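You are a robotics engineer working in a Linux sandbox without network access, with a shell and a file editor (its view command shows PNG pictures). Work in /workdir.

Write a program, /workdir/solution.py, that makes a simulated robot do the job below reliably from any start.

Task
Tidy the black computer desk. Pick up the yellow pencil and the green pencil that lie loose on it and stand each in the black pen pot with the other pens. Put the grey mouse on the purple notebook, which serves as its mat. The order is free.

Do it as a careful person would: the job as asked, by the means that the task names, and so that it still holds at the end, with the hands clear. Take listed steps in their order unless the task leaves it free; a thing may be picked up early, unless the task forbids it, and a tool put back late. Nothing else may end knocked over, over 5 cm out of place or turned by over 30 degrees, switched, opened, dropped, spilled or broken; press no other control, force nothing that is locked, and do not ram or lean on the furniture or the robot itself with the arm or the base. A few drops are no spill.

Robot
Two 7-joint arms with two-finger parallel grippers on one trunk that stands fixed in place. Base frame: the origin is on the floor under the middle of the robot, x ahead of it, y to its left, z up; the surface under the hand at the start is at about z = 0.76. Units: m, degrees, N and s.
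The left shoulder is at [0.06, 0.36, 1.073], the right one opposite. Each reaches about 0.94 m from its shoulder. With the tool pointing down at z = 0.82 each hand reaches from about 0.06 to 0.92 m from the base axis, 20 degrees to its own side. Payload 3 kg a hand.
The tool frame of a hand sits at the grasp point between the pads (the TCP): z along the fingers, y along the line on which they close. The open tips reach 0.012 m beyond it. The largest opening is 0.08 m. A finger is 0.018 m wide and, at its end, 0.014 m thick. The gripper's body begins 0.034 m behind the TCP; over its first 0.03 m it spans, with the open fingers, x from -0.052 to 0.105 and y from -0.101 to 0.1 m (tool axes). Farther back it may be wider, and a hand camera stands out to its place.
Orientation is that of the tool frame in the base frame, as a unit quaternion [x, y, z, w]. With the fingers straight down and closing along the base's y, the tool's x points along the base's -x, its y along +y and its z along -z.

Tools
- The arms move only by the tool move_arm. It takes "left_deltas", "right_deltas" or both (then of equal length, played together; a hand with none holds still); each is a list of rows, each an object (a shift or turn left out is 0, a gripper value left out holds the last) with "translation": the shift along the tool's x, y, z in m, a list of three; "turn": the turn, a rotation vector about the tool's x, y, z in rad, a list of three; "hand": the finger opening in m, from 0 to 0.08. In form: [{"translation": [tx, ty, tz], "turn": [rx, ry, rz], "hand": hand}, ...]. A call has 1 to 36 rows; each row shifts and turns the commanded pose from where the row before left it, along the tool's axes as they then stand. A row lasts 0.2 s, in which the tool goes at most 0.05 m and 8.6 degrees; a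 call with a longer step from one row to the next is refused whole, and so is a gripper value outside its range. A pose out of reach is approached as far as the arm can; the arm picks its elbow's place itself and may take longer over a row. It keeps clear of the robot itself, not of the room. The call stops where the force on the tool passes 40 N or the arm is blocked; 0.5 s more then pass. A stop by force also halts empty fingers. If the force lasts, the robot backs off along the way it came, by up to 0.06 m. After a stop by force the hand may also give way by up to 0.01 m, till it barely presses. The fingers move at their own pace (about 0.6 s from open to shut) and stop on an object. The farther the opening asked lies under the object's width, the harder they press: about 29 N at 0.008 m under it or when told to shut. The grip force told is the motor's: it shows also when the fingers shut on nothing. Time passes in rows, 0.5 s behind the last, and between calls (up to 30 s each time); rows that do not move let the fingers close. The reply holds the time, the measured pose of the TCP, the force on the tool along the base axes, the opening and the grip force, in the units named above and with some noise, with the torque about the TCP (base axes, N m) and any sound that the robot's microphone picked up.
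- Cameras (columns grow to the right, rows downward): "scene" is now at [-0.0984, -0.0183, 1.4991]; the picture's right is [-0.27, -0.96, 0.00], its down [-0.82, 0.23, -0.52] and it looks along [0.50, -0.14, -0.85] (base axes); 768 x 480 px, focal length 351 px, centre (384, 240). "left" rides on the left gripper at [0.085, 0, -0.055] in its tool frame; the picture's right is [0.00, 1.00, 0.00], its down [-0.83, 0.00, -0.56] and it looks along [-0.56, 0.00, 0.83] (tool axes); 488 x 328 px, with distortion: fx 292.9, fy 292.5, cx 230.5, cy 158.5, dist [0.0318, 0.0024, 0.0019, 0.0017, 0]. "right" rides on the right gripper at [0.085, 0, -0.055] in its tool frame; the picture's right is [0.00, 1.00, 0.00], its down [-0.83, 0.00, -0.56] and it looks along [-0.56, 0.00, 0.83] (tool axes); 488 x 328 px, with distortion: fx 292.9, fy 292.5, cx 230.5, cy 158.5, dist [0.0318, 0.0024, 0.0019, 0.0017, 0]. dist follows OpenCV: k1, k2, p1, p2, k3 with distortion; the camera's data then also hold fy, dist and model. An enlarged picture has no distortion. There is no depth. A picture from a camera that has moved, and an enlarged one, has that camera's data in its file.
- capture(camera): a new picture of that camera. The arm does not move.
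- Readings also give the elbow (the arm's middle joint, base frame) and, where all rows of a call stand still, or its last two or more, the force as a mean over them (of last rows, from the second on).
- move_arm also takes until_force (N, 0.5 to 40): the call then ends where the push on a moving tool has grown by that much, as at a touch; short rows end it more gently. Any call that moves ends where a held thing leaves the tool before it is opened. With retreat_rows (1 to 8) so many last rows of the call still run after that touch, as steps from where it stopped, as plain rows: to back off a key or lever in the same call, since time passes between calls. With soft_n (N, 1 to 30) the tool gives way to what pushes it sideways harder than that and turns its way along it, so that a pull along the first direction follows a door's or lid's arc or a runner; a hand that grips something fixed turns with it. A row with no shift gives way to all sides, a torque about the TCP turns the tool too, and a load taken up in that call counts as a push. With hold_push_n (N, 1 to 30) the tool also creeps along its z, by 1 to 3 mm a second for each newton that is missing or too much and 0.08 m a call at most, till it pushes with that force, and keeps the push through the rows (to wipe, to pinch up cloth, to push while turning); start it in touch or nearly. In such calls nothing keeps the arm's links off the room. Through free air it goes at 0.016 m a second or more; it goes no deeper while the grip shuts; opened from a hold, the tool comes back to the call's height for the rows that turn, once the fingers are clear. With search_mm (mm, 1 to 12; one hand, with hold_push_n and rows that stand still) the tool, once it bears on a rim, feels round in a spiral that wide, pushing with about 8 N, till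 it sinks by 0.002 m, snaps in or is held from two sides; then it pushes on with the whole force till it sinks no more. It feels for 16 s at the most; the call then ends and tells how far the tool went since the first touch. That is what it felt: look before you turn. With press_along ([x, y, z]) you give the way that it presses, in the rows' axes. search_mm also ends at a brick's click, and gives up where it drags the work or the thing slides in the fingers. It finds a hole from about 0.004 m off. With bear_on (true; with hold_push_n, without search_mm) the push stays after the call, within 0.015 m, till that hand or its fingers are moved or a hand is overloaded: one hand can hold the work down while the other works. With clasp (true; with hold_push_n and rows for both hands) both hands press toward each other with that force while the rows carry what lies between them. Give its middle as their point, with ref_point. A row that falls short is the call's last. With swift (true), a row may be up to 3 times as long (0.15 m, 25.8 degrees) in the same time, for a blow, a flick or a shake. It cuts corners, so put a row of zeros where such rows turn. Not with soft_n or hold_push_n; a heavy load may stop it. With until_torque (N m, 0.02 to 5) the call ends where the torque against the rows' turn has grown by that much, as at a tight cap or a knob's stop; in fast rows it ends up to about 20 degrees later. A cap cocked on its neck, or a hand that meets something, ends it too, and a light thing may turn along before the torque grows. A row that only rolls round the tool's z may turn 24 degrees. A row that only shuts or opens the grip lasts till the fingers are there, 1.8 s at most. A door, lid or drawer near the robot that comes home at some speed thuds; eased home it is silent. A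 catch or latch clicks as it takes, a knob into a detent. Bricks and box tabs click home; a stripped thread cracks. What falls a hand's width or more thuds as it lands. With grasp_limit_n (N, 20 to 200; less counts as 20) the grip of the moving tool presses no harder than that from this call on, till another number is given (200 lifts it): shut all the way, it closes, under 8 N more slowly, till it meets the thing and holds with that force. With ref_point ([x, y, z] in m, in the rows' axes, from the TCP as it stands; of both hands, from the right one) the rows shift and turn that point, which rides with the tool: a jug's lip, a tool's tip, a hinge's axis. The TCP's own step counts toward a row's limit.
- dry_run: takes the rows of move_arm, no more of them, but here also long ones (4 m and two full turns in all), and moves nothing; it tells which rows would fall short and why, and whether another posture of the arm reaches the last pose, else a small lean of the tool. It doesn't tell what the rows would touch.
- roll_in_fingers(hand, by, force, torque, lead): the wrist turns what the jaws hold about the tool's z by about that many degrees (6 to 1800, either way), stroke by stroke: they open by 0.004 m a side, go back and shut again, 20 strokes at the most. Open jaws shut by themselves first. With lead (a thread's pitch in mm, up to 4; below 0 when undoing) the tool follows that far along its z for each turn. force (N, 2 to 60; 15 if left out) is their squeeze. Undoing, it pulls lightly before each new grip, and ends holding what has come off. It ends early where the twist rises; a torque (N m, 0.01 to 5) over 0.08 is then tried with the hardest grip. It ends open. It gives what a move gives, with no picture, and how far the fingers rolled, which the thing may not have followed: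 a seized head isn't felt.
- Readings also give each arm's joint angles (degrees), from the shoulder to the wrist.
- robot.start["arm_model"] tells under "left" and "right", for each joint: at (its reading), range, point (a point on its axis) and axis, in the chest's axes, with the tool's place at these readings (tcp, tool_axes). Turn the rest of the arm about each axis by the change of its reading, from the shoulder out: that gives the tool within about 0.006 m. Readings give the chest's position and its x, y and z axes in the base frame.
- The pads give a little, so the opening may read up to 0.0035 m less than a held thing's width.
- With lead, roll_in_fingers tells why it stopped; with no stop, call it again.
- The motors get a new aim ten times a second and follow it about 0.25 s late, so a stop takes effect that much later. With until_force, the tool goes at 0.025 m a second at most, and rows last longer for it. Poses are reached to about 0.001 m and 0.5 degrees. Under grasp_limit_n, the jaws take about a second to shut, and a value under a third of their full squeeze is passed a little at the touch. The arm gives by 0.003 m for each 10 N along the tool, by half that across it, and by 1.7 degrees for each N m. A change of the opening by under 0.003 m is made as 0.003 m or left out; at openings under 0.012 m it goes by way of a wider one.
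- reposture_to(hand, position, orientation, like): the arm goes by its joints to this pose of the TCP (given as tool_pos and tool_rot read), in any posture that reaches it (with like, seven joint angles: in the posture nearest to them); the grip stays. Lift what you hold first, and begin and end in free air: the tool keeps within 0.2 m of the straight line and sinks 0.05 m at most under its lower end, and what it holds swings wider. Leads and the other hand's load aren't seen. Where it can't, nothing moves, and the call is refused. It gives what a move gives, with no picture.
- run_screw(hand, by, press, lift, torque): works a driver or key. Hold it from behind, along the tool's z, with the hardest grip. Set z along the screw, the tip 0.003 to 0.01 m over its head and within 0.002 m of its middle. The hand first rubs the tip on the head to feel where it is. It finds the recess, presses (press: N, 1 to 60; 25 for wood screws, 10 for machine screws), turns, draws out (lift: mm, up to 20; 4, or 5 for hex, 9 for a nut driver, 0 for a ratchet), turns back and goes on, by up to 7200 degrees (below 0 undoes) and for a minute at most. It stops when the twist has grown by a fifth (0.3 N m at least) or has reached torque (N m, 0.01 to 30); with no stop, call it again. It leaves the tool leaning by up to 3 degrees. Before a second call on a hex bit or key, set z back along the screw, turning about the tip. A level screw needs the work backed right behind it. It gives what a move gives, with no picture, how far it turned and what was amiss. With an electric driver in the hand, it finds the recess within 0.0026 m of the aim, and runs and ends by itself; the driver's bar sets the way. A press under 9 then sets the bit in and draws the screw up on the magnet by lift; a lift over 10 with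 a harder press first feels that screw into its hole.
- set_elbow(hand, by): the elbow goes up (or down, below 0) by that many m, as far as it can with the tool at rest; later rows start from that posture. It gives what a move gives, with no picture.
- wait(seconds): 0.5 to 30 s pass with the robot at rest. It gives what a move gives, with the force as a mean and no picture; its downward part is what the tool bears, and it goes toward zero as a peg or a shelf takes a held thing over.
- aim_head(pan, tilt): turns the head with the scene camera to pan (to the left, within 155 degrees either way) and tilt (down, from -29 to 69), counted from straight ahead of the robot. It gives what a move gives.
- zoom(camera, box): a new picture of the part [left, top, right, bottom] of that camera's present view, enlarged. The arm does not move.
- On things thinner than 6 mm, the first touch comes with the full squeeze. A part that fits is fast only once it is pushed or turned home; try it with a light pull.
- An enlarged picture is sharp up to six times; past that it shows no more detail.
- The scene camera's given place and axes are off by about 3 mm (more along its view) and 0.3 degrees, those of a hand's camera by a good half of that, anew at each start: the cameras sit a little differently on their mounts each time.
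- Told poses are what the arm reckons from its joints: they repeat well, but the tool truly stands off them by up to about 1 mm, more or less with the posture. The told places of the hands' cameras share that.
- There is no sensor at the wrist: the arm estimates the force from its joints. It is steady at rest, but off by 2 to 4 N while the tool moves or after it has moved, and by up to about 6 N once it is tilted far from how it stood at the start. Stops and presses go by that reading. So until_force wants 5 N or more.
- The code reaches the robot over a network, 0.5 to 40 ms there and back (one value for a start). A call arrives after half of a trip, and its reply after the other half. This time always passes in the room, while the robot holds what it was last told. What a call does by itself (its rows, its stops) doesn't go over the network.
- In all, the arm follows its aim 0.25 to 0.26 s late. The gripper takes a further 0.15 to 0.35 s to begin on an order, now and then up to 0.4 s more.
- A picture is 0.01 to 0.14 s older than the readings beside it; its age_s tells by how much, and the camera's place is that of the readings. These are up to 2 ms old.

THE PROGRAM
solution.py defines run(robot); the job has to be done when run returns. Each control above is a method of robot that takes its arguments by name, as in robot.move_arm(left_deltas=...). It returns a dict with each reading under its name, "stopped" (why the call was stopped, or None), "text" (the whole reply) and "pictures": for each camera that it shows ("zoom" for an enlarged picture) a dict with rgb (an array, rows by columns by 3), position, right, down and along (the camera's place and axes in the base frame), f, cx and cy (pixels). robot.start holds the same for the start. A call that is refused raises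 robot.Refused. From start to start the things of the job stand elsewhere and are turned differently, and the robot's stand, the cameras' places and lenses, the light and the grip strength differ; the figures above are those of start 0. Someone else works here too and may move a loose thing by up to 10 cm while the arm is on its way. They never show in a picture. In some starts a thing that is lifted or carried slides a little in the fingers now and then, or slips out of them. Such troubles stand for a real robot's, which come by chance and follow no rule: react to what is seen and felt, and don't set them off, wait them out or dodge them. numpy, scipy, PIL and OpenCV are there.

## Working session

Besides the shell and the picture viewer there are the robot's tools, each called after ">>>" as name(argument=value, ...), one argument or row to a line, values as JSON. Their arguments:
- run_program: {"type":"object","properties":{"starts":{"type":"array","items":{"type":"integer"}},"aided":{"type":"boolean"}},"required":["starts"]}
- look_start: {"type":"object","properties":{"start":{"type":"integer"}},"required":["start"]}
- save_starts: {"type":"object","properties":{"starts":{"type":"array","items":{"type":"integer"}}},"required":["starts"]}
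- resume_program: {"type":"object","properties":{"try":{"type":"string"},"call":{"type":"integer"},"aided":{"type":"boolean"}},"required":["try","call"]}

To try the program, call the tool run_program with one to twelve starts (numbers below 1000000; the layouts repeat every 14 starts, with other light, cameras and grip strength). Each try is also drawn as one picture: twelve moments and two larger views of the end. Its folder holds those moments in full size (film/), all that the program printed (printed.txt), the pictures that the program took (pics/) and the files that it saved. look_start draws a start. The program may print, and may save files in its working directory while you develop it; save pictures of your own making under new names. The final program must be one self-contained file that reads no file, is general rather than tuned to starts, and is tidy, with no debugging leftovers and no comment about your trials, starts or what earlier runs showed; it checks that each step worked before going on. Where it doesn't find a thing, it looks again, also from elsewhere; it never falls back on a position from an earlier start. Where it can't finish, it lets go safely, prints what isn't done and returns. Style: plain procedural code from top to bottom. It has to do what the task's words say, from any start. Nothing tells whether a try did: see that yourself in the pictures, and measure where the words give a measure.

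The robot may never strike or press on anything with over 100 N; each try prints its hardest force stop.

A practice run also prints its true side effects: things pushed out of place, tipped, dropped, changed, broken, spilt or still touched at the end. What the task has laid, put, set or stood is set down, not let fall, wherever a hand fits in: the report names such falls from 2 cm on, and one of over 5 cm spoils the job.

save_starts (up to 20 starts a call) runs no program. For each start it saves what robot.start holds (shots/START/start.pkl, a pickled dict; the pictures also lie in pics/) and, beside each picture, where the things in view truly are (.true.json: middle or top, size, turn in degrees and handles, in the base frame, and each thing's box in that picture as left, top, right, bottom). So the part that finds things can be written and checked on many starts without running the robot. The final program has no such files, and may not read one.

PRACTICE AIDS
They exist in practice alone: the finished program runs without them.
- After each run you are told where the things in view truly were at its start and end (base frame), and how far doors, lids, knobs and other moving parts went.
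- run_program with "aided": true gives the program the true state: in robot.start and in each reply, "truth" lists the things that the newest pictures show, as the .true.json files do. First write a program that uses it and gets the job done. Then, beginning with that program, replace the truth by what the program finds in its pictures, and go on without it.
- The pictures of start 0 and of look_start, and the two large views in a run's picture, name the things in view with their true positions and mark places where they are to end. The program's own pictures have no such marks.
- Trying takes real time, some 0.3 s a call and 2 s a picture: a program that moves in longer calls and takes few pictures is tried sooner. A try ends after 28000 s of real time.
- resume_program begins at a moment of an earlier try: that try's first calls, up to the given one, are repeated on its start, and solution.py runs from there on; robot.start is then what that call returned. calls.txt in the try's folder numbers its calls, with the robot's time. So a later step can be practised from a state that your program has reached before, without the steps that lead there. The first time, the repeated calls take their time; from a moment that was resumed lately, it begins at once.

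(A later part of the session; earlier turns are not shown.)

```bash
cd /workdir; cat dev/p1_kin.py dev/p2_move.py
```

```text
# ---------------------------------------------------------------- the arms' kinematics

def learn_arms(start):
    chest = np.array(start["chest position"], float)
    axes = np.array(start["chest axes"], float)
    for side in SIDES:
        model = start["arm_model"][side]
        joint_axes = unit(np.array(model["axis"]) @ axes)
        arms[side] = {"at": np.array(model["at"]), "range": np.array(model["range"]).T,
                      "point": chest + np.array(model["point"]) @ axes, "axis": joint_axes,
                      "cross": np.cross(np.eye(3), joint_axes[:, None]),
                      "tcp": chest + np.array(model["tcp"]) @ axes,
                      "tool": Rotation.from_matrix((np.array(model["tool_axes"]) @ axes).T).as_matrix()}


def shoulder(side):
    return arms[side]["point"][0]


def joints(side):
    return np.array(now[side + "_joint angles"], float)


def tool(side):
    return np.array(now[side + "_tool_pos"], float), Rotation.from_quat(now[side + "_tool_rot"]).as_matrix()


def forward(side, q):
    """Tool place, tool axes, joint points and joint axes for rows of joint angles."""
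    arm = arms[side]
    angles = np.radians(q - arm["at"])
    rotation = np.tile(np.eye(3), (len(q), 1, 1))
    place = np.tile(arm["point"][0], (len(q), 1))
    links = np.diff(np.vstack([arm["point"], arm["tcp"]]), axis=0)
    points, axes = [], []
    for j, cross in enumerate(arm["cross"]):
        points.append(place)
        axes.append(rotation @ arm["axis"][j])
        angle = angles[:, j, None, None]
        rotation = rotation @ (np.eye(3) + np.sin(angle) * cross + (1 - np.cos(angle)) * (cross @ cross))
        place = place + rotation @ links[j]
    return place, rotation @ arm["tool"], np.stack(points, 1), np.stack(axes, 1)


def inverse(side, places, rotations, q, rounds=12, relax=0.0):
    """Joint angles near q for these tool poses, whether they get there, and how freely the tool moves there.

    With relax, the spare joint motion is spent on getting away from the joints' limits.
    """
    low, high = arms[side]["range"]
    for step in range(rounds + 1):
        place, rotation, points, axes = forward(side, q)
        twist = 0.5 * np.cross(rotation, rotations, axis=1).sum(2)
        error = np.hstack([places - place, 0.3 * twist])
        jacobian = np.concatenate([np.cross(axes, place[:, None] - points), 0.3 * axes], 2)
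        square = jacobian.transpose(0, 2, 1) @ jacobian
        if step == rounds:
            break
        ease = -relax * (step < rounds - 6) * ((2 * q - low - high) / (high - low)) ** 3
        wanted = error - apply(jacobian.transpose(0, 2, 1), ease)
        change = ease + (jacobian @ np.linalg.solve(square + 3e-4 * np.eye(6), wanted[..., None]))[..., 0]
        change /= np.maximum(np.abs(change).max(1, keepdims=True) / 0.4, 1)
        q = np.clip(q + np.degrees(change), low + 4, high - 4)
    reached = (norm(error) < 0.002) & (np.sum(rotation * rotations, (1, 2)) > 2.9)
    return q, reached, np.sqrt(np.maximum(np.linalg.eigvalsh(square)[:, 0], 0))


def seed_postures(side, places):
    """Random elbow-up postures that point roughly at these places."""
    arm = arms[side]
    q = rng.uniform([-40, -40, -50, 60, -140, 20, -190], [40, 50, 50, 140, 140, 130, 100], (len(places), 7))
    ahead = np.c_[q[:, :1] * 0, q[:, 1:]]
    wrist = forward(side, ahead)[2][:, 4] - shoulder(side)
    bearing = np.angle(np.exp(1j * (yaw_of(places - shoulder(side)) - yaw_of(wrist))))
    q[:, 0] = np.degrees(bearing) * arm["axis"][0][2]
    return q


# ---------------------------------------------------------------- what the arms may hit

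def hand_boxes(opening):
    """The hand with its fingers, as boxes in tool axes."""
    inner = opening / 2
    finger = np.array([[[-0.009, inner, -0.008], [0.009, inner + 0.014, FINGERTIP]],
                       [[-0.010, inner, -0.020], [0.010, inner + 0.020, -0.008]],
                       [[-0.011, inner, -0.034], [0.011, inner + 0.026, -0.020]]])
    return np.concatenate([HAND_BOXES, finger, np.sort(finger * [1, -1, 1], axis=1)])


def hand_points(opening, load=None):
    """Points on the hand and on what it holds."""
    return np.vstack([box_points(low, high, 0.036) for low, high in hand_boxes(opening)] + ([load["points"]] if load else []))


def names(load):
    return (load["name"],) if load else ()


def arm_balls(side, q):
    """Balls that cover the arm from the upper arm to the flange, then coarse ones for the hand."""
    place, rotation, points, axes = forward(side, q)
    top, elbow, wrist = points[:, 2], points[:, 3], points[:, 4]
    forearm = unit(axes[:, 4] * np.sum(axes[:, 4] * (wrist - elbow), 1, keepdims=True))
    balls = [(top + t * (shoulder(side) - top), 0.07) for t in (0.55, 0.25)]
    balls += [(elbow + s * axes[:, 3], 0.07) for s in (-0.05, 0.05)]
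    balls += [(wrist - t * forearm, 0.07) for t in (0.31, 0.23)]
    balls += [(wrist - t * forearm + s * axes[:, 5], r)
              for t, s, r in ((0.15, 0.03, 0.06), (0.15, -0.03, 0.06), (0.08, 0.06, 0.05), (0.08, -0.06, 0.05),
                              (0, 0.075, 0.055), (0, -0.075, 0.055), (0, 0, 0.06))]
    balls += [(place + rotation @ np.array(at), r)
              for at, r in (([0, 0, -0.245], 0.055), ([0, 0, -0.19], 0.06), ([0, 0, -0.135], 0.05),
                            ([0, 0.055, -0.125], 0.035), ([0, -0.055, -0.125], 0.035),
                            ([0, 0.06, -0.06], 0.05), ([0, -0.06, -0.06], 0.05),
                            ([0, 0, -0.02], 0.05), ([0.08, 0, -0.07], 0.035))]
    return np.stack([centre for centre, _ in balls], 1), np.array([radius for _, radius in balls])


def solids(skip=()):
    """The things seen so far, as upright boxes: their frame and their half sizes."""
    boxes = []
    if "desk" in world:
        desk = world["desk"]
        for at, half in (([0.016, 0, 0.205], [0.022, 0.236, 0.155]), ([0.07, 0, 0.15], [0.04, 0.05, 0.15]),
                         ([0.05, 0, 0], [0.11, 0.135, 0.014])):
            boxes.append(({"at": out_of(desk, np.r_[SCREEN_ON_DESK, 0] + at), "yaw": desk["yaw"]}, np.array(half)))
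    for name, size in SIZE.items():
        if name in world and name not in skip:
            boxes.append((world[name], size * [0.5, 0.5, 1]))
    return boxes


def thing_gap(points, skip=()):
    """Distance of points from the things on the desk."""
    gap = np.ones(points.shape[:-1])
    for frame, half in solids(skip):
        gap = np.minimum(gap, box_distance(into(frame, points), half))
    if "pot" in world and "pot" not in skip:
        offset = points - world["pot"]["at"]
        beside, above = norm(offset[..., :2]), offset[..., 2]
        flare = POT_RADIUS + np.clip(above - 0.07, 0, 0.03)
        gap = np.minimum(gap, box_distance(np.stack([beside, above], -1), np.stack([flare, flare * 0 + 0.18], -1)))
    for name in PENCILS:
        if name in world and name not in skip:
            gap = np.minimum(gap, segment_distance(points, *world[name]["ends"]) - PENCIL_RADIUS)
    return gap


def room_gap(side, points):
    """How far points lie inside the space that is taken as free: over the desk, round it, and on the way to it."""
    if "desk" not in world:
        near = 0.3 - norm((points - shoulder(side))[..., :2])
        return np.maximum(near, points[..., 2] - SCREEN_TOP - 0.04)
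    flat = points * [1, 1, 0]
    desk = into(world["desk"], points)[..., :2]
    around = -box_distance(desk + [0.15, 0], DESK_SIZE / 2 + [0.2, 0.28])
    between = 0.3 - segment_distance(flat, shoulder(side) * [1, 1, 0], world["desk"]["at"] * [1, 1, 0])
    return np.minimum(np.maximum(around, between), points[..., 2] - DESK_Z)


def arm_gap(side, q, skip=()):
    """The arm's clearance from the room, the things on the desk, and the rest of the robot."""
    centres, radii = arm_balls(side, q)
    links, sizes = centres[:, :-4], radii[:-4]
    gap = np.minimum(np.min(thing_gap(links, skip) - sizes, 1), np.min(room_gap(side, links) - sizes, 1) + 0.015)
    other = SIDES[side == "left"]
    other_centres, other_radii = arm_balls(other, joints(other)[None])
    squares = norm(centres)[..., None] ** 2 + norm(other_centres[0]) ** 2 - 2 * centres @ other_centres[0].T
    gap = np.minimum(gap, np.min(np.sqrt(np.abs(squares)) - radii[:, None] - other_radii, (1, 2)) - 0.03)
    posts = [(shoulder(other), 0.13, 0), (np.array([-0.1, 0, 1.55]), 0.09, 0), (shoulder(side), 0.115, 8)]
    for top, radius, first in posts:
        to_post = segment_distance(centres[:, first:], top, top * [1, 1, 0]) - radii[first:] - radius
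        gap = np.minimum(gap, to_post.min(1))
    to_upper_arm = norm(centres[:, -7:, None] - centres[:, None, :2]) - radii[-7:, None] - radii[:2]
    return np.minimum(gap, to_upper_arm.min((1, 2)))


def placed(places, rotations, points):
    """Points given in tool axes, in the base frame for each tool pose."""
    return places[..., None, :] + points @ np.swapaxes(rotations, -1, -2)


def hand_gap(places, rotations, points, skip=()):
    return thing_gap(placed(places, rotations, points), skip).min(-1)


# ---------------------------------------------------------------- planning

def postures_for(side, chains, skip=(), limit=60, seeds=14):
    """Ways for one arm to run through chains of tool poses, the best first.

    chains holds the places and the rotations (chain, pose, ...) and a cost for each chain.
    A way is (cost, chain, posture at the chain's first pose).
    """
    places, rotations, costs = chains
    wrists = places - 0.207 * rotations[..., 2]
    costs = np.where(norm(wrists - shoulder(side)).max(1) < 0.8, costs, np.inf)
    order = np.argsort(costs)[:np.isfinite(costs).sum()]
    low, high = arms[side]["range"]
    for first in range(0, min(len(order), 4 * limit), limit):
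        chain = np.repeat(order[first:first + limit], seeds)
        q = seed_postures(side, places[chain, -1])
        q[::seeds] = joints(side)
        q, good, _ = inverse(side, places[chain, -1], rotations[chain, -1], q, 36, 0.15)
        cost = np.zeros(len(q))
        for k in reversed(range(places.shape[1])):
            q, chain, cost = q[good], chain[good], cost[good]
            if not len(q):
                break
            q, good, freedom = inverse(side, places[chain, k], rotations[chain, k], q, 6)
            gap, play = arm_gap(side, q, skip), np.minimum(q - low, high - q).min(1)
            good &= (gap > 0.008) & (play > 7) & (freedom > 0.02)
            cost = np.maximum(cost, 3 * shortfall(gap, 0.05) + 2 * shortfall(play, 30) + 2 * shortfall(freedom, 0.07))
        else:
            if good.any():
                q, chain, cost = q[good], chain[good], cost[good]
                cost += costs[chain] + np.abs(q - joints(side)).max(1) / 300
                cost += np.sum((q[:, [1, 2, 4]] / [120, 120, 200]) ** 2, 1)
                return [(cost[i], chain[i], q[i]) for i in np.argsort(cost)]
    return []


def subdivide(knots, parts):
    """Paths (path, knot, ...) with each leg cut into parts."""
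    share = np.arange(parts)[:, None] / parts
    legs = knots[:, :-1, None] * (1 - share) + knots[:, 1:, None] * share
    return np.concatenate([legs.reshape(len(knots), -1, knots.shape[-1]), knots[:, -1:]], 1)


def path_costs(side, paths, load):
    """The least clearance of joint paths, and their cost. A load is best kept low and over the desk."""
    count, length = paths.shape[:2]
    q = paths.reshape(-1, 7)
    skip = names(load)
    place, rotation = forward(side, q)[:2]
    points = placed(place, rotation, hand_points(now[side + "_width"], load))
    gap = np.minimum(arm_gap(side, q, skip), thing_gap(points, skip).min(1))
    gap = np.minimum(gap, room_gap(side, points[:, ::3]).min(1)).reshape(count, length)
    steps = norm(np.diff(place.reshape(count, length, 3), axis=1)) + norm(np.diff(paths, axis=1)) / 600
    rate = 1 + 12 * shortfall(gap, 0.03 if load else 0.05)
    if load:
        middle = place + rotation @ load["points"].mean(0)
        off_desk = box_distance(into(world["desk"], middle)[:, :2], DESK_SIZE / 2 - 0.09)
        rate += (12 * (middle[:, 2] - DESK_Z) + 40 * np.maximum(off_desk, 0)).reshape(count, length)
    return gap, np.sum(steps * (rate[:, 1:] + rate[:, :-1]) / 2, 1)


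def plan_path(side, goal, load=None):
    """Postures that lead clear of everything from the present one to the goal, or None."""
    start = joints(side)
    knots = 3 * int(np.clip(np.abs(goal - start).max() / 50 + 1, 2, 4))
    share = np.linspace(0, 1, knots + 1)
    line = start + share[:, None] * (goal - start)
    line_places, line_rotations = forward(side, line)[:2]
    if load and "up" in load:
        line_rotations = swing(line_rotations @ load["up"], UP) @ line_rotations
    ends = line_places[[0, -1]]
    end_gaps = path_costs(side, line[None, [0, -1]], load)[0][0]
    along = np.linspace(0, 1, 3 * knots + 1)
    needed = np.minimum(0.014, np.minimum(end_gaps[0] - 0.004 + 0.1 * along, end_gaps[1] - 0.004 + 0.1 * (1 - along)))
    if not load:
        gap = path_costs(side, subdivide(line[None], 3), load)[0][0]
        if gap.min() > min(0.04, end_gaps.min() - 0.003) and np.all(gap > needed):
            return line[knots // 3::knots // 3] if np.abs(goal - start).max() > 60 else line[-1:]
    best, best_cost = None, np.inf
    vias = ends[0] + np.array([[1 / 3], [2 / 3]]) * (ends[1] - ends[0])
    spread = min(0.04 + 0.15 * norm(ends[1] - ends[0]) + np.abs(goal - start).max() / 3000, 0.15)
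    for scale in (1, 0.7, 0.45, 0.25):
        tries = vias + rng.normal(0, spread * scale, (40, 2, 3)) * rng.uniform(0, 1.3, (40, 1, 3))
        tries[0] = vias
        corners = np.concatenate([np.tile(ends[0], (40, 1, 1)), tries, np.tile(ends[1], (40, 1, 1))], 1)
        places = subdivide(corners, knots // 3).reshape(-1, 3)
        q, reached, _ = inverse(side, places, np.tile(line_rotations, (40, 1, 1)), np.tile(line, (40, 1)), 8)
        paths = q.reshape(40, knots + 1, 7)
        paths[:, 0], paths[:, -1] = start, goal
        gaps, costs = path_costs(side, subdivide(paths, 3), load)
        blocked = np.maximum(needed - gaps, 0).sum(1)
        costs += 100 * (blocked > 0) + 1000 * blocked + 100 * (np.abs(np.diff(paths, axis=1)).max((1, 2)) > 55)
        if costs.min() < best_cost:
            best, best_cost, vias = paths[costs.argmin()], costs.min(), tries[costs.argmin()]
    return best[1:] if best_cost < 100 else None


# ---------------------------------------------------------------- moving

def call(action, **arguments):
    """Run one of the robot's controls and note its readings."""
    reply = action(**arguments)
    now.update({key: value for key, value in reply.items() if key != "pictures"})
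    return reply


def glide(robot, side, poses, step=0.02, **options):
    """Move the tool in straight lines through these poses. Returns why it stopped early, or None."""
    place, rotation = tool(side)
    rows = []
    for next_place, next_rotation in poses:
        twist = Rotation.from_matrix(rotation.T @ next_rotation).as_rotvec()
        count = int(np.ceil(max(norm(next_place - place) / step, norm(twist) / min(6 * step, 0.13), 1e-6)))
        for i in range(count):
            axes = rotation @ Rotation.from_rotvec(twist * i / count).as_matrix()
            rows.append({"translation": ((next_place - place) @ axes / count).tolist(),
                         "turn": (twist / count).tolist()})
        place, rotation = next_place, next_rotation
    for first in range(0, len(rows), 36):
        stopped = call(robot.move_arm, **{side + "_deltas": rows[first:first + 36]}, **options)["stopped"]
        if stopped:
            return stopped
    return None


def shift(robot, side, offset, step=0.02, **options):
    place, rotation = tool(side)
    return glide(robot, side, [(place + offset, rotation)], step, **options)


def set_fingers(robot, side, opening, **options):
    call(robot.move_arm, **{side + "_deltas": [{"hand": float(opening)}, {}, {}]}, **options)
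    return now[side + "_width"]


def follow(robot, side, path, load=None):
    """Go through these postures. False where the arm refuses, is stopped, loses its load or ends up otherwise."""
    for q in path:
        place, rotation = forward(side, q[None])[:2]
        try:
            reply = call(robot.reposture_to, hand=side, position=place[0].tolist(), like=q.tolist(),
                         orientation=Rotation.from_matrix(rotation[0]).as_quat().tolist())
        except robot.Refused as refusal:
            log("refused", q.round(), refusal)  #DBG
            return False
        elbows = forward(side, np.array([q, joints(side)]))[2][:, 3]
        if reply["stopped"] or norm(elbows[0] - elbows[1]) > 0.06 or np.abs(joints(side) - q)[3:].max() > 25:
            log("follow off", q.round(), joints(side), reply["stopped"])  #DBG
            return False
        if load and not holds(side, load):
            log("lost", load["name"], tool(side)[0].round(3))  #DBG
            return False
    return True


def holds(side, load):
    return now[side + "_width"] > 0.4 * load["width"]


def go_to(robot, side, chains, load=None, skip=()):
    """Bring the tool to the first pose of the best chain that can be run. Returns that chain's number, or None."""
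    tried = []
    for _, chain, goal in postures_for(side, chains, skip):
        if any(np.abs(goal - other).max() < 20 for other in tried):
            continue
        tried.append(goal)
        path = plan_path(side, goal, load)
        log("path", side, goal.round(), None if path is None else len(path))  #DBG
        if path is not None and follow(robot, side, path, load):
            return chain
        if len(tried) == 5 or load and not holds(side, load):
            break
    return None


def rest_pose(side, bearing):
    place = shoulder(side) + 0.33 * heading(bearing) + [0, 0, 0.19]
    return place, turn(UP, bearing) @ np.diag([-1.0, 1.0, -1.0])


def draw_back(robot, side):
    """Before anything is known of the room: draw the hand up and back along its own arm."""
    place, rotation = tool(side)
    bearing = yaw_of(place - shoulder(side))
    glide(robot, side, [(rest_pose(side, bearing)[0], rotation)], 0.04)


def rest(robot, side):
    """Fold the arm up by its own shoulder, out of the head camera's view and the other arm's way."""
    outward = np.sign(shoulder(side)[1])
    poses = [rest_pose(side, outward * bearing) for bearing in (0.15, -0.2, 0.6)]
    if any(norm(tool(side)[0] - place) < 0.02 and np.allclose(tool(side)[1], rotation, atol=0.1) for place, rotation in poses):
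        return True
    places, rotations = (np.array(part)[:, None] for part in zip(*poses))
    return go_to(robot, side, (places, rotations, np.arange(3.0))) is not None


def make_room(robot, side):
    return rest(robot, SIDES[side == "left"])


def touch_down(robot, side, place, rotation):
    """Go slowly to a pose, ending at a light touch. Returns by how much the tool fell short."""
    for force in (6, 9):
        stopped = glide(robot, side, [(place, rotation)], 0.002, until_force=force)
        log("touch", force, stopped and stopped[:40], (1000 * (tool(side)[0] - place)).round(1), now[side + "_force"])  #DBG
        if not stopped or norm(tool(side)[0] - place) < 0.006:
            break
    return norm(tool(side)[0] - place)


def stack(places, rotations, costs, offsets):
    """Chains that come to each pose by way of these offsets from it."""
    places = np.stack([places + offset for offset in offsets] + [places], 1)
    return places, np.repeat(rotations[:, None], places.shape[1], 1), costs
```

```bash
cd /workdir; cat dev/p3_see.py dev/p4_find.py
```

```text
# ---------------------------------------------------------------- pictures

def camera_axes(picture):
    return np.array([picture["right"], picture["down"], picture["along"]], float)


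def project(picture, points):
    """Pixel places (column, row) of base-frame points; far outside the picture for points it cannot show."""
    local = (points - picture["position"]) @ camera_axes(picture).T
    depth = np.maximum(local[..., 2], 1e-3)
    x, y = np.clip(local[..., 0] / depth, -3, 3), np.clip(local[..., 1] / depth, -3, 3)
    k1, k2, p1, p2, k3 = picture.get("dist", np.zeros(5))
    r = np.minimum(x * x + y * y, 2)
    gain = 1 + r * (k1 + r * (k2 + r * k3))
    x, y = x * gain + 2 * p1 * x * y + p2 * (r + 2 * x * x), y * gain + p1 * (r + 2 * y * y) + 2 * p2 * x * y
    pixels = np.stack([picture["cx"] + picture["f"] * x, picture["cy"] + picture.get("fy", picture["f"]) * y], -1)
    return np.where(local[..., 2:] > 0.01, pixels - 0.5, -1e4)


def rays(picture, pixels):
    matrix = np.array([[picture["f"], 0, picture["cx"]], [0, picture.get("fy", picture["f"]), picture["cy"]], [0, 0, 1]])
    flat = cv2.undistortPoints(np.reshape(pixels, (-1, 1, 2)) + 0.5, matrix, np.array(picture.get("dist", np.zeros(5))))
    return unit(np.c_[flat[:, 0], np.ones(len(flat))] @ camera_axes(picture))


def at_height(picture, points, z):
    """Where the lines of sight through these points meet the height z."""
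    sight = points - picture["position"]
    return picture["position"] + sight * ((z - picture["position"][2]) / sight[..., 2:])


def sample(picture, image, points):
    """The values of an image of the picture's size at base-frame points; 0 outside it."""
    pixels = project(picture, points).astype(np.float32).reshape(-1, 2)
    count = len(pixels)
    pixels = np.pad(pixels, ((0, -count % 1024), (0, 0))).reshape(-1, 1024, 2)
    values = cv2.remap(np.asarray(image, np.float32), pixels, None, cv2.INTER_LINEAR)
    return values.reshape((-1,) + image.shape[2:])[:count].reshape(points.shape[:-1] + image.shape[2:])


def in_view(picture, points, border=0):
    pixels = project(picture, points)
    return np.all((pixels >= border) & (pixels <= np.array(picture["rgb"].shape[1::-1]) - 1 - border), -1)


def blur(image, sigma):
    return cv2.GaussianBlur(np.asarray(image, np.float32), (0, 0), sigma)


def ramp(value, low, high):
    return np.clip((value - low) / (high - low), 0, 1)


def hsv(rgb):
    """Hue (degrees), saturation and value (0 to 1)."""
    return np.moveaxis(cv2.cvtColor(np.asarray(rgb, np.float32) / 255, cv2.COLOR_RGB2HSV), -1, 0)


def hue_near(hue, middle, width):
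    return ramp(np.abs((hue - middle + 180) % 360 - 180), 1.25 * width, 0.75 * width)


def refine(score, start, steps):
    """Climb from start to the nearest peak of a score."""
    start = np.asarray(start, float)
    result = optimize.minimize(lambda x: -score(x), start, method="Nelder-Mead",
                               options={"initial_simplex": np.vstack([start, start + np.diag(steps)]),
                                        "xatol": 1e-4, "fatol": 1e-4})
    return result.x, -result.fun


def posed(poses, points):
    """Points of a thing's own frame in the base frame, for each pose (x, y, yaw) of the thing."""
    poses = np.asarray(poses, float)
    return placed(poses * [1, 1, 0], turn(UP, poses[..., 2]), points)


def outline(half, count):
    """Points round a rectangle, and the outward normals there."""
    t = (np.arange(count) + 0.5) / count * 2 - 1
    one = np.ones(count)
    points = np.vstack([np.c_[one, t], np.c_[-one, t], np.c_[t, one], np.c_[t, -one]])
    return points * half, np.trunc(points)


# ---------------------------------------------------------------- finding the desk by its monitor

def find_desk(picture):
    """The desk's middle and yaw, from the violet screen that stands on it, or None."""
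    hue, saturation, value = hsv(blur(picture["rgb"], 1))
    violet = hue_near(hue, 249, 15) * ramp(saturation, 0.2, 0.35) * ramp(value, 0.15, 0.25)
    labels, count = ndimage.label(ndimage.binary_opening(violet > 0.5, iterations=2))
    if not count:
        return None
    pixels = np.argwhere(labels == 1 + np.argmax(np.bincount(labels.ravel())[1:]))[:, ::-1]
    sight = rays(picture, pixels.mean(0))[0]
    middle = np.array([0, (SCREEN_BOTTOM + SCREEN_TOP) / 2])
    if len(pixels) < 500 or sight[2] > -0.1:
        return None
    edge, normals = outline(np.array([SCREEN_WIDTH, SCREEN_TOP - SCREEN_BOTTOM]) / 2, 14)

    def contrast(poses, image, reach):
        inner, outer = (sample(picture, image, posed(poses, np.c_[np.zeros(len(edge)), middle + edge + s * normals]))
                        for s in (-reach, reach))
        return np.mean(inner * (1 - outer), -1)

    guess = at_height(picture, picture["position"] + sight, middle[1])
    offsets = np.arange(-0.24, 0.25, 0.02)
    poses = np.r_[guess[:2], yaw_of(sight)] + grid(offsets, offsets, np.radians(np.arange(-75, 76, 5)))
    scores = contrast(poses, blur(violet, 2), 0.02)
    fits = []
    for pose in poses[np.argsort(-scores)[:6]]:
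        for reach in (0.012, 0.005):
            image = blur(violet, 0.5 * reach * picture["f"] / norm(guess - picture["position"]))
            pose, score = refine(lambda x: contrast(x, image, reach), pose, [reach, reach, 3 * reach])
        fits.append((score, *pose))
    score, *pose = max(fits)
    log("desk", np.round(pose, 3), round(score, 2))  #DBG
    if score < 0.42:
        return None
    return {"at": posed(pose, np.array([[*-SCREEN_ON_DESK, DESK_Z]]))[0], "yaw": pose[2]}


# ---------------------------------------------------------------- finding things in pictures

def prepare(picture, load=None):
    """Add to a picture its colours with the cast taken out, and the part that neither robot nor monitor hides."""
    rgb = blur(picture["rgb"], 0.7)
    _, saturation, value = hsv(rgb)
    grey = (saturation < 0.22) & (value > 0.1) & (value < 0.85)
    cast = np.median(rgb[grey] / rgb[grey].mean(1, keepdims=True), 0) if grey.mean() > 0.05 else 1
    picture["colour"] = rgb / cast
    picture["hsv"] = hsv(picture["colour"])
    picture["light"] = np.log(picture["colour"].mean(2) + 12)
    clear = np.ones(rgb.shape[:2], np.uint8)
    corners = grid(*[[-1, 1]] * 3)
    shapes = [out_of(solids()[0][0], corners * solids()[0][1])] if "desk" in world else []
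    for side in SIDES:
        shapes += [placed(*tool(side), (high + low + corners * (high - low)) / 2)
                   for low, high in hand_boxes(now[side + "_width"])]
        centres, radii = arm_balls(side, joints(side)[None])
        base = [(shoulder(side) - drop * UP, 0.09) for drop in (0, 0.08, 0.16, 0.24)]
        shapes += [centre + radius * unit(grid(*[[-1, 0, 1]] * 3)) for centre, radius in [*zip(centres[0], radii[:-4]), *base]]
    if load:
        shapes.append(placed(*tool(load["side"]), load["points"]))
    for shape in shapes:
        if np.all((shape - picture["position"]) @ picture["along"] > 0.011):
            cv2.fillConvexPoly(clear, cv2.convexHull(project(picture, shape).astype(np.int32)), 0)
    picture["clear"] = clear.astype(np.float32)
    return picture


def likeness(picture, colour):
    """How much each pixel looks like a colour, from 0 to 1."""
    hue, saturation, value = picture["hsv"]
    if colour == "white":
        return ramp(saturation, 0.25, 0.15) * ramp(value / np.median(value), 1.4, 1.9)
    if colour in ("black", "silver"):
        light = picture["light"]
        glint = ramp(cv2.morphologyEx(light, cv2.MORPH_TOPHAT, np.ones((11, 11))), 0.2, 0.7) * ramp(light - np.median(light), 0, 0.3)
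        dark = cv2.morphologyEx(np.minimum(light, np.median(light) + 0.2), cv2.MORPH_BLACKHAT, np.ones((35, 35)))
        return ramp(saturation, 0.5, 0.35) * np.maximum(glint, ramp(dark, 0.25, 0.7) * (colour == "black"))
    middle, width, least = {"yellow pencil": (53, 14, 0.3), "green pencil": (112, 24, 0.2), "purple": (284, 26, 0.1),
                            "red": (2, 16, 0.4), "blue": (219, 15, 0.35)}[colour]
    return hue_near(hue, middle, width) * ramp(saturation, 0.7 * least, 1.3 * least) * ramp(value, 0.08, 0.16)


def pixel_size(picture, place):
    return norm(place - picture["position"]) / picture["f"]


def desk_map(height, cell, margin=0.05):
    """A grid of points over the desk."""
    half = DESK_SIZE / 2 + margin
    x, y = (np.arange(-h, h, cell) for h in half)
    return out_of(world["desk"], grid(x, y, [height])).reshape(len(x), len(y), 3)


def best_matches(views, points, weights, cell, count, turns):
    """The poses (x, y, yaw) on the desk at which weighted points of a thing gather most from (picture, image) pairs."""
    places, fine = desk_map(points[0, 2] - DESK_Z, cell), desk_map(points[0, 2] - DESK_Z, cell / 2)
    flat = cv2.resize(sum(sample(*view, fine) for view in views), places.shape[1::-1], interpolation=cv2.INTER_AREA)
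    reach = int(norm(points[:, :2]).max() / cell) + 2
    scores = []
    for yaw in turns:
        kernel = np.zeros((2 * reach + 1,) * 2, np.float32)
        cells = np.round((points @ turn(UP, yaw).T)[:, :2] / cell).astype(int) + reach
        np.add.at(kernel, tuple(cells.T), weights)
        scores.append(cv2.filter2D(flat, -1, kernel, borderType=cv2.BORDER_CONSTANT))
    best, which = np.max(scores, 0), np.argmax(scores, 0)
    peaks = np.argwhere((best == ndimage.maximum_filter(best, int(0.04 / cell))) & (best > 0))
    peaks = peaks[np.argsort(-best[tuple(peaks.T)])[:count]]
    return [np.r_[places[i, j, :2], world["desk"]["yaw"] + turns[which[i, j]]] for i, j in peaks]


def level(points, height):
    return np.c_[points, np.full(len(points), DESK_Z + height)]


def as_thing(pose, floor=0.0):
    return {"at": np.r_[pose[:2], DESK_Z + floor], "yaw": pose[2]}


def pose_of(thing):
    return np.r_[thing["at"][:2], thing["yaw"]]


def floor_at(place):
    """How high above the desk a thing at this place lies."""
    for name, top in (("notebook", SIZE["notebook"][2]), ("keyboard", 0.022)):
        if name in world and box_distance(into(world[name], place)[:2], SIZE[name][:2] / 2) < 0:
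            return top
    return 0.0


def find_notebook(*pictures, guess=None):
    """The notebook: a purple oblong. A guess is kept to unless the pictures speak against it."""
    half, top = SIZE["notebook"][:2] / 2, SIZE["notebook"][2]
    views = [(picture, blur((2 * likeness(picture, "purple") - 1) * picture["clear"], 1.5)) for picture in pictures]
    inside = grid(np.linspace(-0.95, 0.95, 20), np.linspace(-0.95, 0.95, 15)) * half
    edge, normals = outline(half, 16)
    points = level(np.vstack([inside, edge - 0.003 * normals, edge + 0.003 * normals]), top)
    weights = np.r_[np.ones(len(inside)), np.full(len(edge), 1.5), np.full(len(edge), -1.5)]
    weights /= np.abs(weights).sum()

    def fit(pose):
        return np.clip(sum(sample(*view, posed(pose, points)) for view in views), -1, 1) @ weights

    for pose in best_matches(views, points, weights, 0.006, 1, np.radians(np.arange(0, 180, 5))):
        pose, score = refine(fit, pose, [0.005, 0.005, 0.05])
        log("notebook fit", round(score, 2), guess and round(fit(pose_of(guess)), 2))  #DBG
        if guess and fit(pose_of(guess)) > max(0.6 * score, 0.1):
            return guess
        if score > (0.25 if guess else 0.45):
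            return as_thing(pose) | {"score": score}
    return None


def find_keyboard(picture, guess=None):
    """The keyboard: a light frame round a field of keys. With a guess, only that is refined."""
    half = SIZE["keyboard"][:2] / 2
    edge, normals = outline(half - 0.008, 24)
    edge = edge + 0.008 * normals
    rise = 0.014 + 0.04 * edge[:, 0]
    if guess:
        poses = [pose_of(guess)]
    else:
        scale = pixel_size(picture, world["desk"]["at"])
        detail = blur(np.abs(picture["light"] - blur(picture["light"], 0.004 / scale)).clip(0, 0.2), 0.004 / scale)
        inside = grid(np.linspace(-0.9, 0.9, 8), np.linspace(-0.97, 0.97, 24)) * half
        points = level(np.vstack([inside, edge + 0.018 * normals]), 0.02)
        weights = np.r_[np.ones(len(inside)) / len(inside), -0.7 * np.ones(len(edge)) / len(edge)]
        poses = best_matches([(picture, (detail - 0.03) * picture["clear"])], points, weights, 0.005, 1, np.radians(np.arange(-90, 90, 3)))

    def contrast(pose, reach):
        pairs = posed(pose, np.vstack([level(edge + s * normals, rise) for s in (-reach, reach)])).reshape(pose.shape[:-1] + (2, -1, 3))
        light, clear = sample(picture, picture["light"], pairs), sample(picture, picture["clear"], pairs).min(-2)
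        drift = norm(pose[..., :2] - guess["at"][:2]) if guess else 0
        return np.sum(np.clip((light[..., 0, :] - light[..., 1, :]) / 0.4, -0.3, 1) * clear, -1) / len(edge) - 50 * drift ** 2

    for pose in poses:
        near = pose + grid(np.arange(-0.015, 0.016, 0.003), np.arange(-0.015, 0.016, 0.003), np.arange(-0.04, 0.05, 0.02))
        pose = near[np.argmax(contrast(near, 0.003))]
        pose, score = refine(lambda x: contrast(x, 0.002), pose, [0.002, 0.002, 0.01])
        if score > (0.05 if guess else 0.5):
            return as_thing(pose) | {"score": score}
    return None


def mouse_shell():
    """Points on the mouse in its own frame (x to its front), ring by ring."""
    x = np.array([-0.056, -0.052, -0.046, -0.034, -0.02, -0.005, 0.032, 0.044, 0.051, 0.056])
    y = np.array([0.002, 0.015, 0.023, 0.030, 0.0315, 0.0305, 0.027, 0.023, 0.016, 0.002])
    x, y = np.r_[x, x], np.r_[y, -y]
    return np.vstack([np.c_[long * x + shift, wide * y, z - fall * x] for long, wide, shift, z, fall in MOUSE_RINGS])


def mouse_outline(eye):
    """The mouse's outline as seen from a place in its own frame, carried to the height of its waist, and its normals."""
    sight = mouse_shell() - eye
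    shape = (eye + sight * (0.018 - eye[2]) / sight[:, 2:])[:, :2]
    hull = cv2.convexHull(shape.astype(np.float32), clockwise=False)[:, 0].astype(float)
    sides = np.roll(hull, -1, 0) - hull
    run = np.r_[0, np.cumsum(norm(sides))]
    stations = np.arange(64) / 64 * run[-1]
    index = np.searchsorted(run, stations, "right") - 1
    along = unit(sides[index])
    return hull[index] + along * (stations - run[index])[:, None], along[:, ::-1] * [1, -1]


def find_mouse(picture, guess=None):
    """The mouse: a smooth grey oval with a dark wheel. With a guess, only that is refined."""
    grey = picture["light"] - 1.2 * ramp(picture["hsv"][1], 0.12, 0.3)

    def fit(pose, floor, reach):
        edge, normals = mouse_outline(into(as_thing(pose, floor), picture["position"]))
        pairs = posed(pose, level(np.vstack([edge - reach * normals, edge + reach * normals]), floor + 0.018)).reshape(2, -1, 3)
        light, clear = sample(picture, grey, pairs), sample(picture, picture["clear"], pairs).min(0)
        return np.mean(np.tanh((light[0] - light[1]) / 0.3) * clear)

    def looks(pose, floor):
        """Credit for a dark wheel, less what the shell lacks in evenness."""
        shell = posed(pose, level(grid(np.linspace(-0.04, 0, 9), np.linspace(-0.014, 0.014, 7)), floor + 0.034))
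        wheel = posed(pose, level(grid(np.linspace(0.022, 0.036, 5), [-0.002, 0, 0.002]), floor + 0.03))
        shell = sample(picture, grey, shell)
        dark = np.median(shell) - np.percentile(sample(picture, picture["light"], wheel), 20)
        return 0.3 * np.clip(dark, 0, 0.6) - 2 * max(np.std(shell) - 0.12, 0)

    if guess:
        starts = [pose_of(guess)]
    else:
        edge, normals = mouse_outline(UP)
        points = level(np.vstack([edge * 0.8, edge * 0.5, edge + 0.008 * normals, edge + 0.014 * normals]), 0.022)
        relative = np.clip(grey - np.median(picture["light"]), -0.2, 0.9) * picture["clear"]
        matches = best_matches([(picture, relative)], points, np.repeat([1, -1], 2 * len(edge)), 0.004, 4, np.radians(np.arange(0, 180, 10)))
        starts = [match + [0, 0, flip] for match in matches for flip in (0, np.pi)]
    best = {"score": 0.5 if guess else 0.66}
    for pose in starts:
        for reach in (0.006, 0.002):
            floor = floor_at(as_thing(pose)["at"])
            pose, score = refine(lambda x: fit(x, floor, reach), pose, [reach, reach, 25 * reach])
        score += looks(pose, floor)
        if score > best["score"]:
            best = as_thing(pose, floor) | {"score": score}
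    return best if "at" in best else None


def trace_pencil(picture, name, a, b):
    """Follow a pencil's paint near the line from a to b. Gives its first and last place and its share of the way."""
    paint = likeness(picture, name) * picture["clear"]
    for half_width in (0.011, 0.007, 0.007):
        axis = unit(b - a)
        across = unit(np.cross(axis, (a + b) / 2 - picture["position"]))
        s = np.arange(-0.06, norm(b - a) + 0.06, 0.0005)
        t = np.linspace(-half_width, half_width, 41)
        strip = sample(picture, paint, a + s[:, None, None] * axis + t[:, None] * across)
        width = strip.sum(1) * (t[1] - t[0])
        on = (width > 0.0025) & (width < 0.0125)
        labels, count = ndimage.label(ndimage.binary_closing(ndimage.binary_opening(on, np.ones(6)), np.ones(50)))
        if not count:
            return None
        on &= labels == 1 + np.argmax(np.bincount(labels)[1:])
        offset = strip[on] @ t / strip[on].sum(1)
        line = np.polyfit(s[on], offset, 1, w=np.minimum(width[on], 0.008) ** 2)
        a, b = (a + end * axis + np.polyval(line, end) * across for end in s[on][[0, -1]])
    return a, b, np.sum(on) * 0.0005 / max(norm(b - a), 1e-3)


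def find_paint(picture, name):
    """Where a pencil's paint begins and ends, the eraser's side first, as if it lay on the desk."""
    along = np.linspace(-0.066, 0.066, 45)
    points = level(grid(along, [0, -0.011, 0.011]), PENCIL_TOP)
    weights = np.tile([1, -0.7, -0.7], len(along)) / len(along)
    paint = likeness(picture, name) * picture["clear"]
    for pose in best_matches([(picture, paint)], points, weights, 0.003, 3, np.radians(np.arange(0, 180, 3))):
        found = trace_pencil(picture, name, *posed(pose, level(np.array([[-0.069, 0], [0.069, 0]]), PENCIL_TOP)))
        if not found or not 0.11 < norm(found[1] - found[0]) < 0.175 or found[2] < 0.7:
            continue
        ends = np.array(found[:2])
        beyond = ends[:, None] + (ends - ends[::-1])[:, None] * np.linspace(0.115, 0.16, 5)[:, None]
        colour = sample(picture, picture["colour"], beyond)
        pink = np.mean(colour[..., 0] - colour[..., 1:].max(-1), 1)
        return ends if pink[0] > pink[1] else ends[::-1]
    return None


def as_pencil(paint):
    """A pencil from the ends of its paint."""
    middle = paint.mean(0) - (PENCIL_TOP - PENCIL_RADIUS) * UP
    return {"ends": middle + np.outer([0, PENCIL_LENGTH] - PAINT.mean(), unit(paint[1] - paint[0])), "paint": paint}


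def track_pencil(picture, name, near):
    """A pencil's ends from a close view of one of them, or None if it no longer lies where it was seen."""
    ends = world[name]["ends"]
    top = (PENCIL_TOP - PENCIL_RADIUS) * UP
    paint = (ends[0] + np.outer(PAINT, unit(ends[1] - ends[0])) + top)[[near, 1 - near]]
    found = trace_pencil(picture, name, *paint)
    if not found or norm(found[1] - found[0]) < 0.04 or norm(found[0] - paint[0]) > 0.012:
        return None
    along = unit(found[1] - found[0]) * (-1 if near else 1)
    if along @ unit(ends[1] - ends[0]) < 0.99:
        return None
    return found[0] - top + np.outer([0, PENCIL_LENGTH] - PAINT[near], along)


def held_pencil(pictures, load):
    """The near and far end of a held pencil in tool axes, or None.

    The hand's own pictures show its long edges as a fan of lines; where these meet is the way that it points.
    """
    place, rotation = tool(load["side"])
    eye, axes = pictures[0]["position"], CAMERA_AXES @ rotation.T
    rows, columns, middle = np.linspace(-0.33, 0.33, 110)[:, None], np.linspace(-0.11, 0.11, 265), -0.17
    paints = [likeness(picture, load["name"]) for picture in pictures]
    edges = [norm(cv2.Sobel(blur(np.sqrt(picture["colour"]), 1), cv2.CV_32F, 1, 0, ksize=1)) * cv2.dilate(blur(paint, 2), np.ones((1, 11)))
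             for picture, paint in zip(pictures, paints)]

    def gather(images, points):
        return np.max([sample(picture, image, points) for picture, image in zip(pictures, images)], 0)

    def sharpness(x):
        fan = np.stack(np.broadcast_arrays(columns * (1 - x[0] * rows) + x[1] * rows, rows + middle, 1.0), -1)
        strip = gather(edges, eye + 0.1 * fan @ axes)
        return np.sum(np.mean(strip / (strip.mean(1, keepdims=True) + 0.01), 0) ** 2)

    tries = grid(np.arange(-1.6, 0.9, 0.08), [-0.012, 0, 0.012])
    (taper, slope), _ = refine(sharpness, max(tries, key=sharpness), [0.04, 0.005])
    along = -unit(np.array([slope, 1 + taper * middle, taper]) @ CAMERA_AXES)
    steps = np.arange(-0.025, 0.08, 0.0005)
    facing = unit(np.cross(along, np.cross(CAMERA_AT - load["grip"], along)))
    line = load["grip"] + 0.003 * facing + steps[:, None] * along
    on = np.median(gather(paints, placed(place, rotation, line[:, None] + grid([0], [-0.0015, 0, 0.0015], [0]))), 1) > 0.4
    on = ndimage.binary_closing(ndimage.binary_opening(on, np.ones(4)), np.ones(16))
    if on.sum() < 50:
        return None
    bare = (PAINT[0], PENCIL_LENGTH - PAINT[1])[load["near"]]
    return load["grip"] + np.outer(steps[on][0] - bare + np.array([0, PENCIL_LENGTH]), along)
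```

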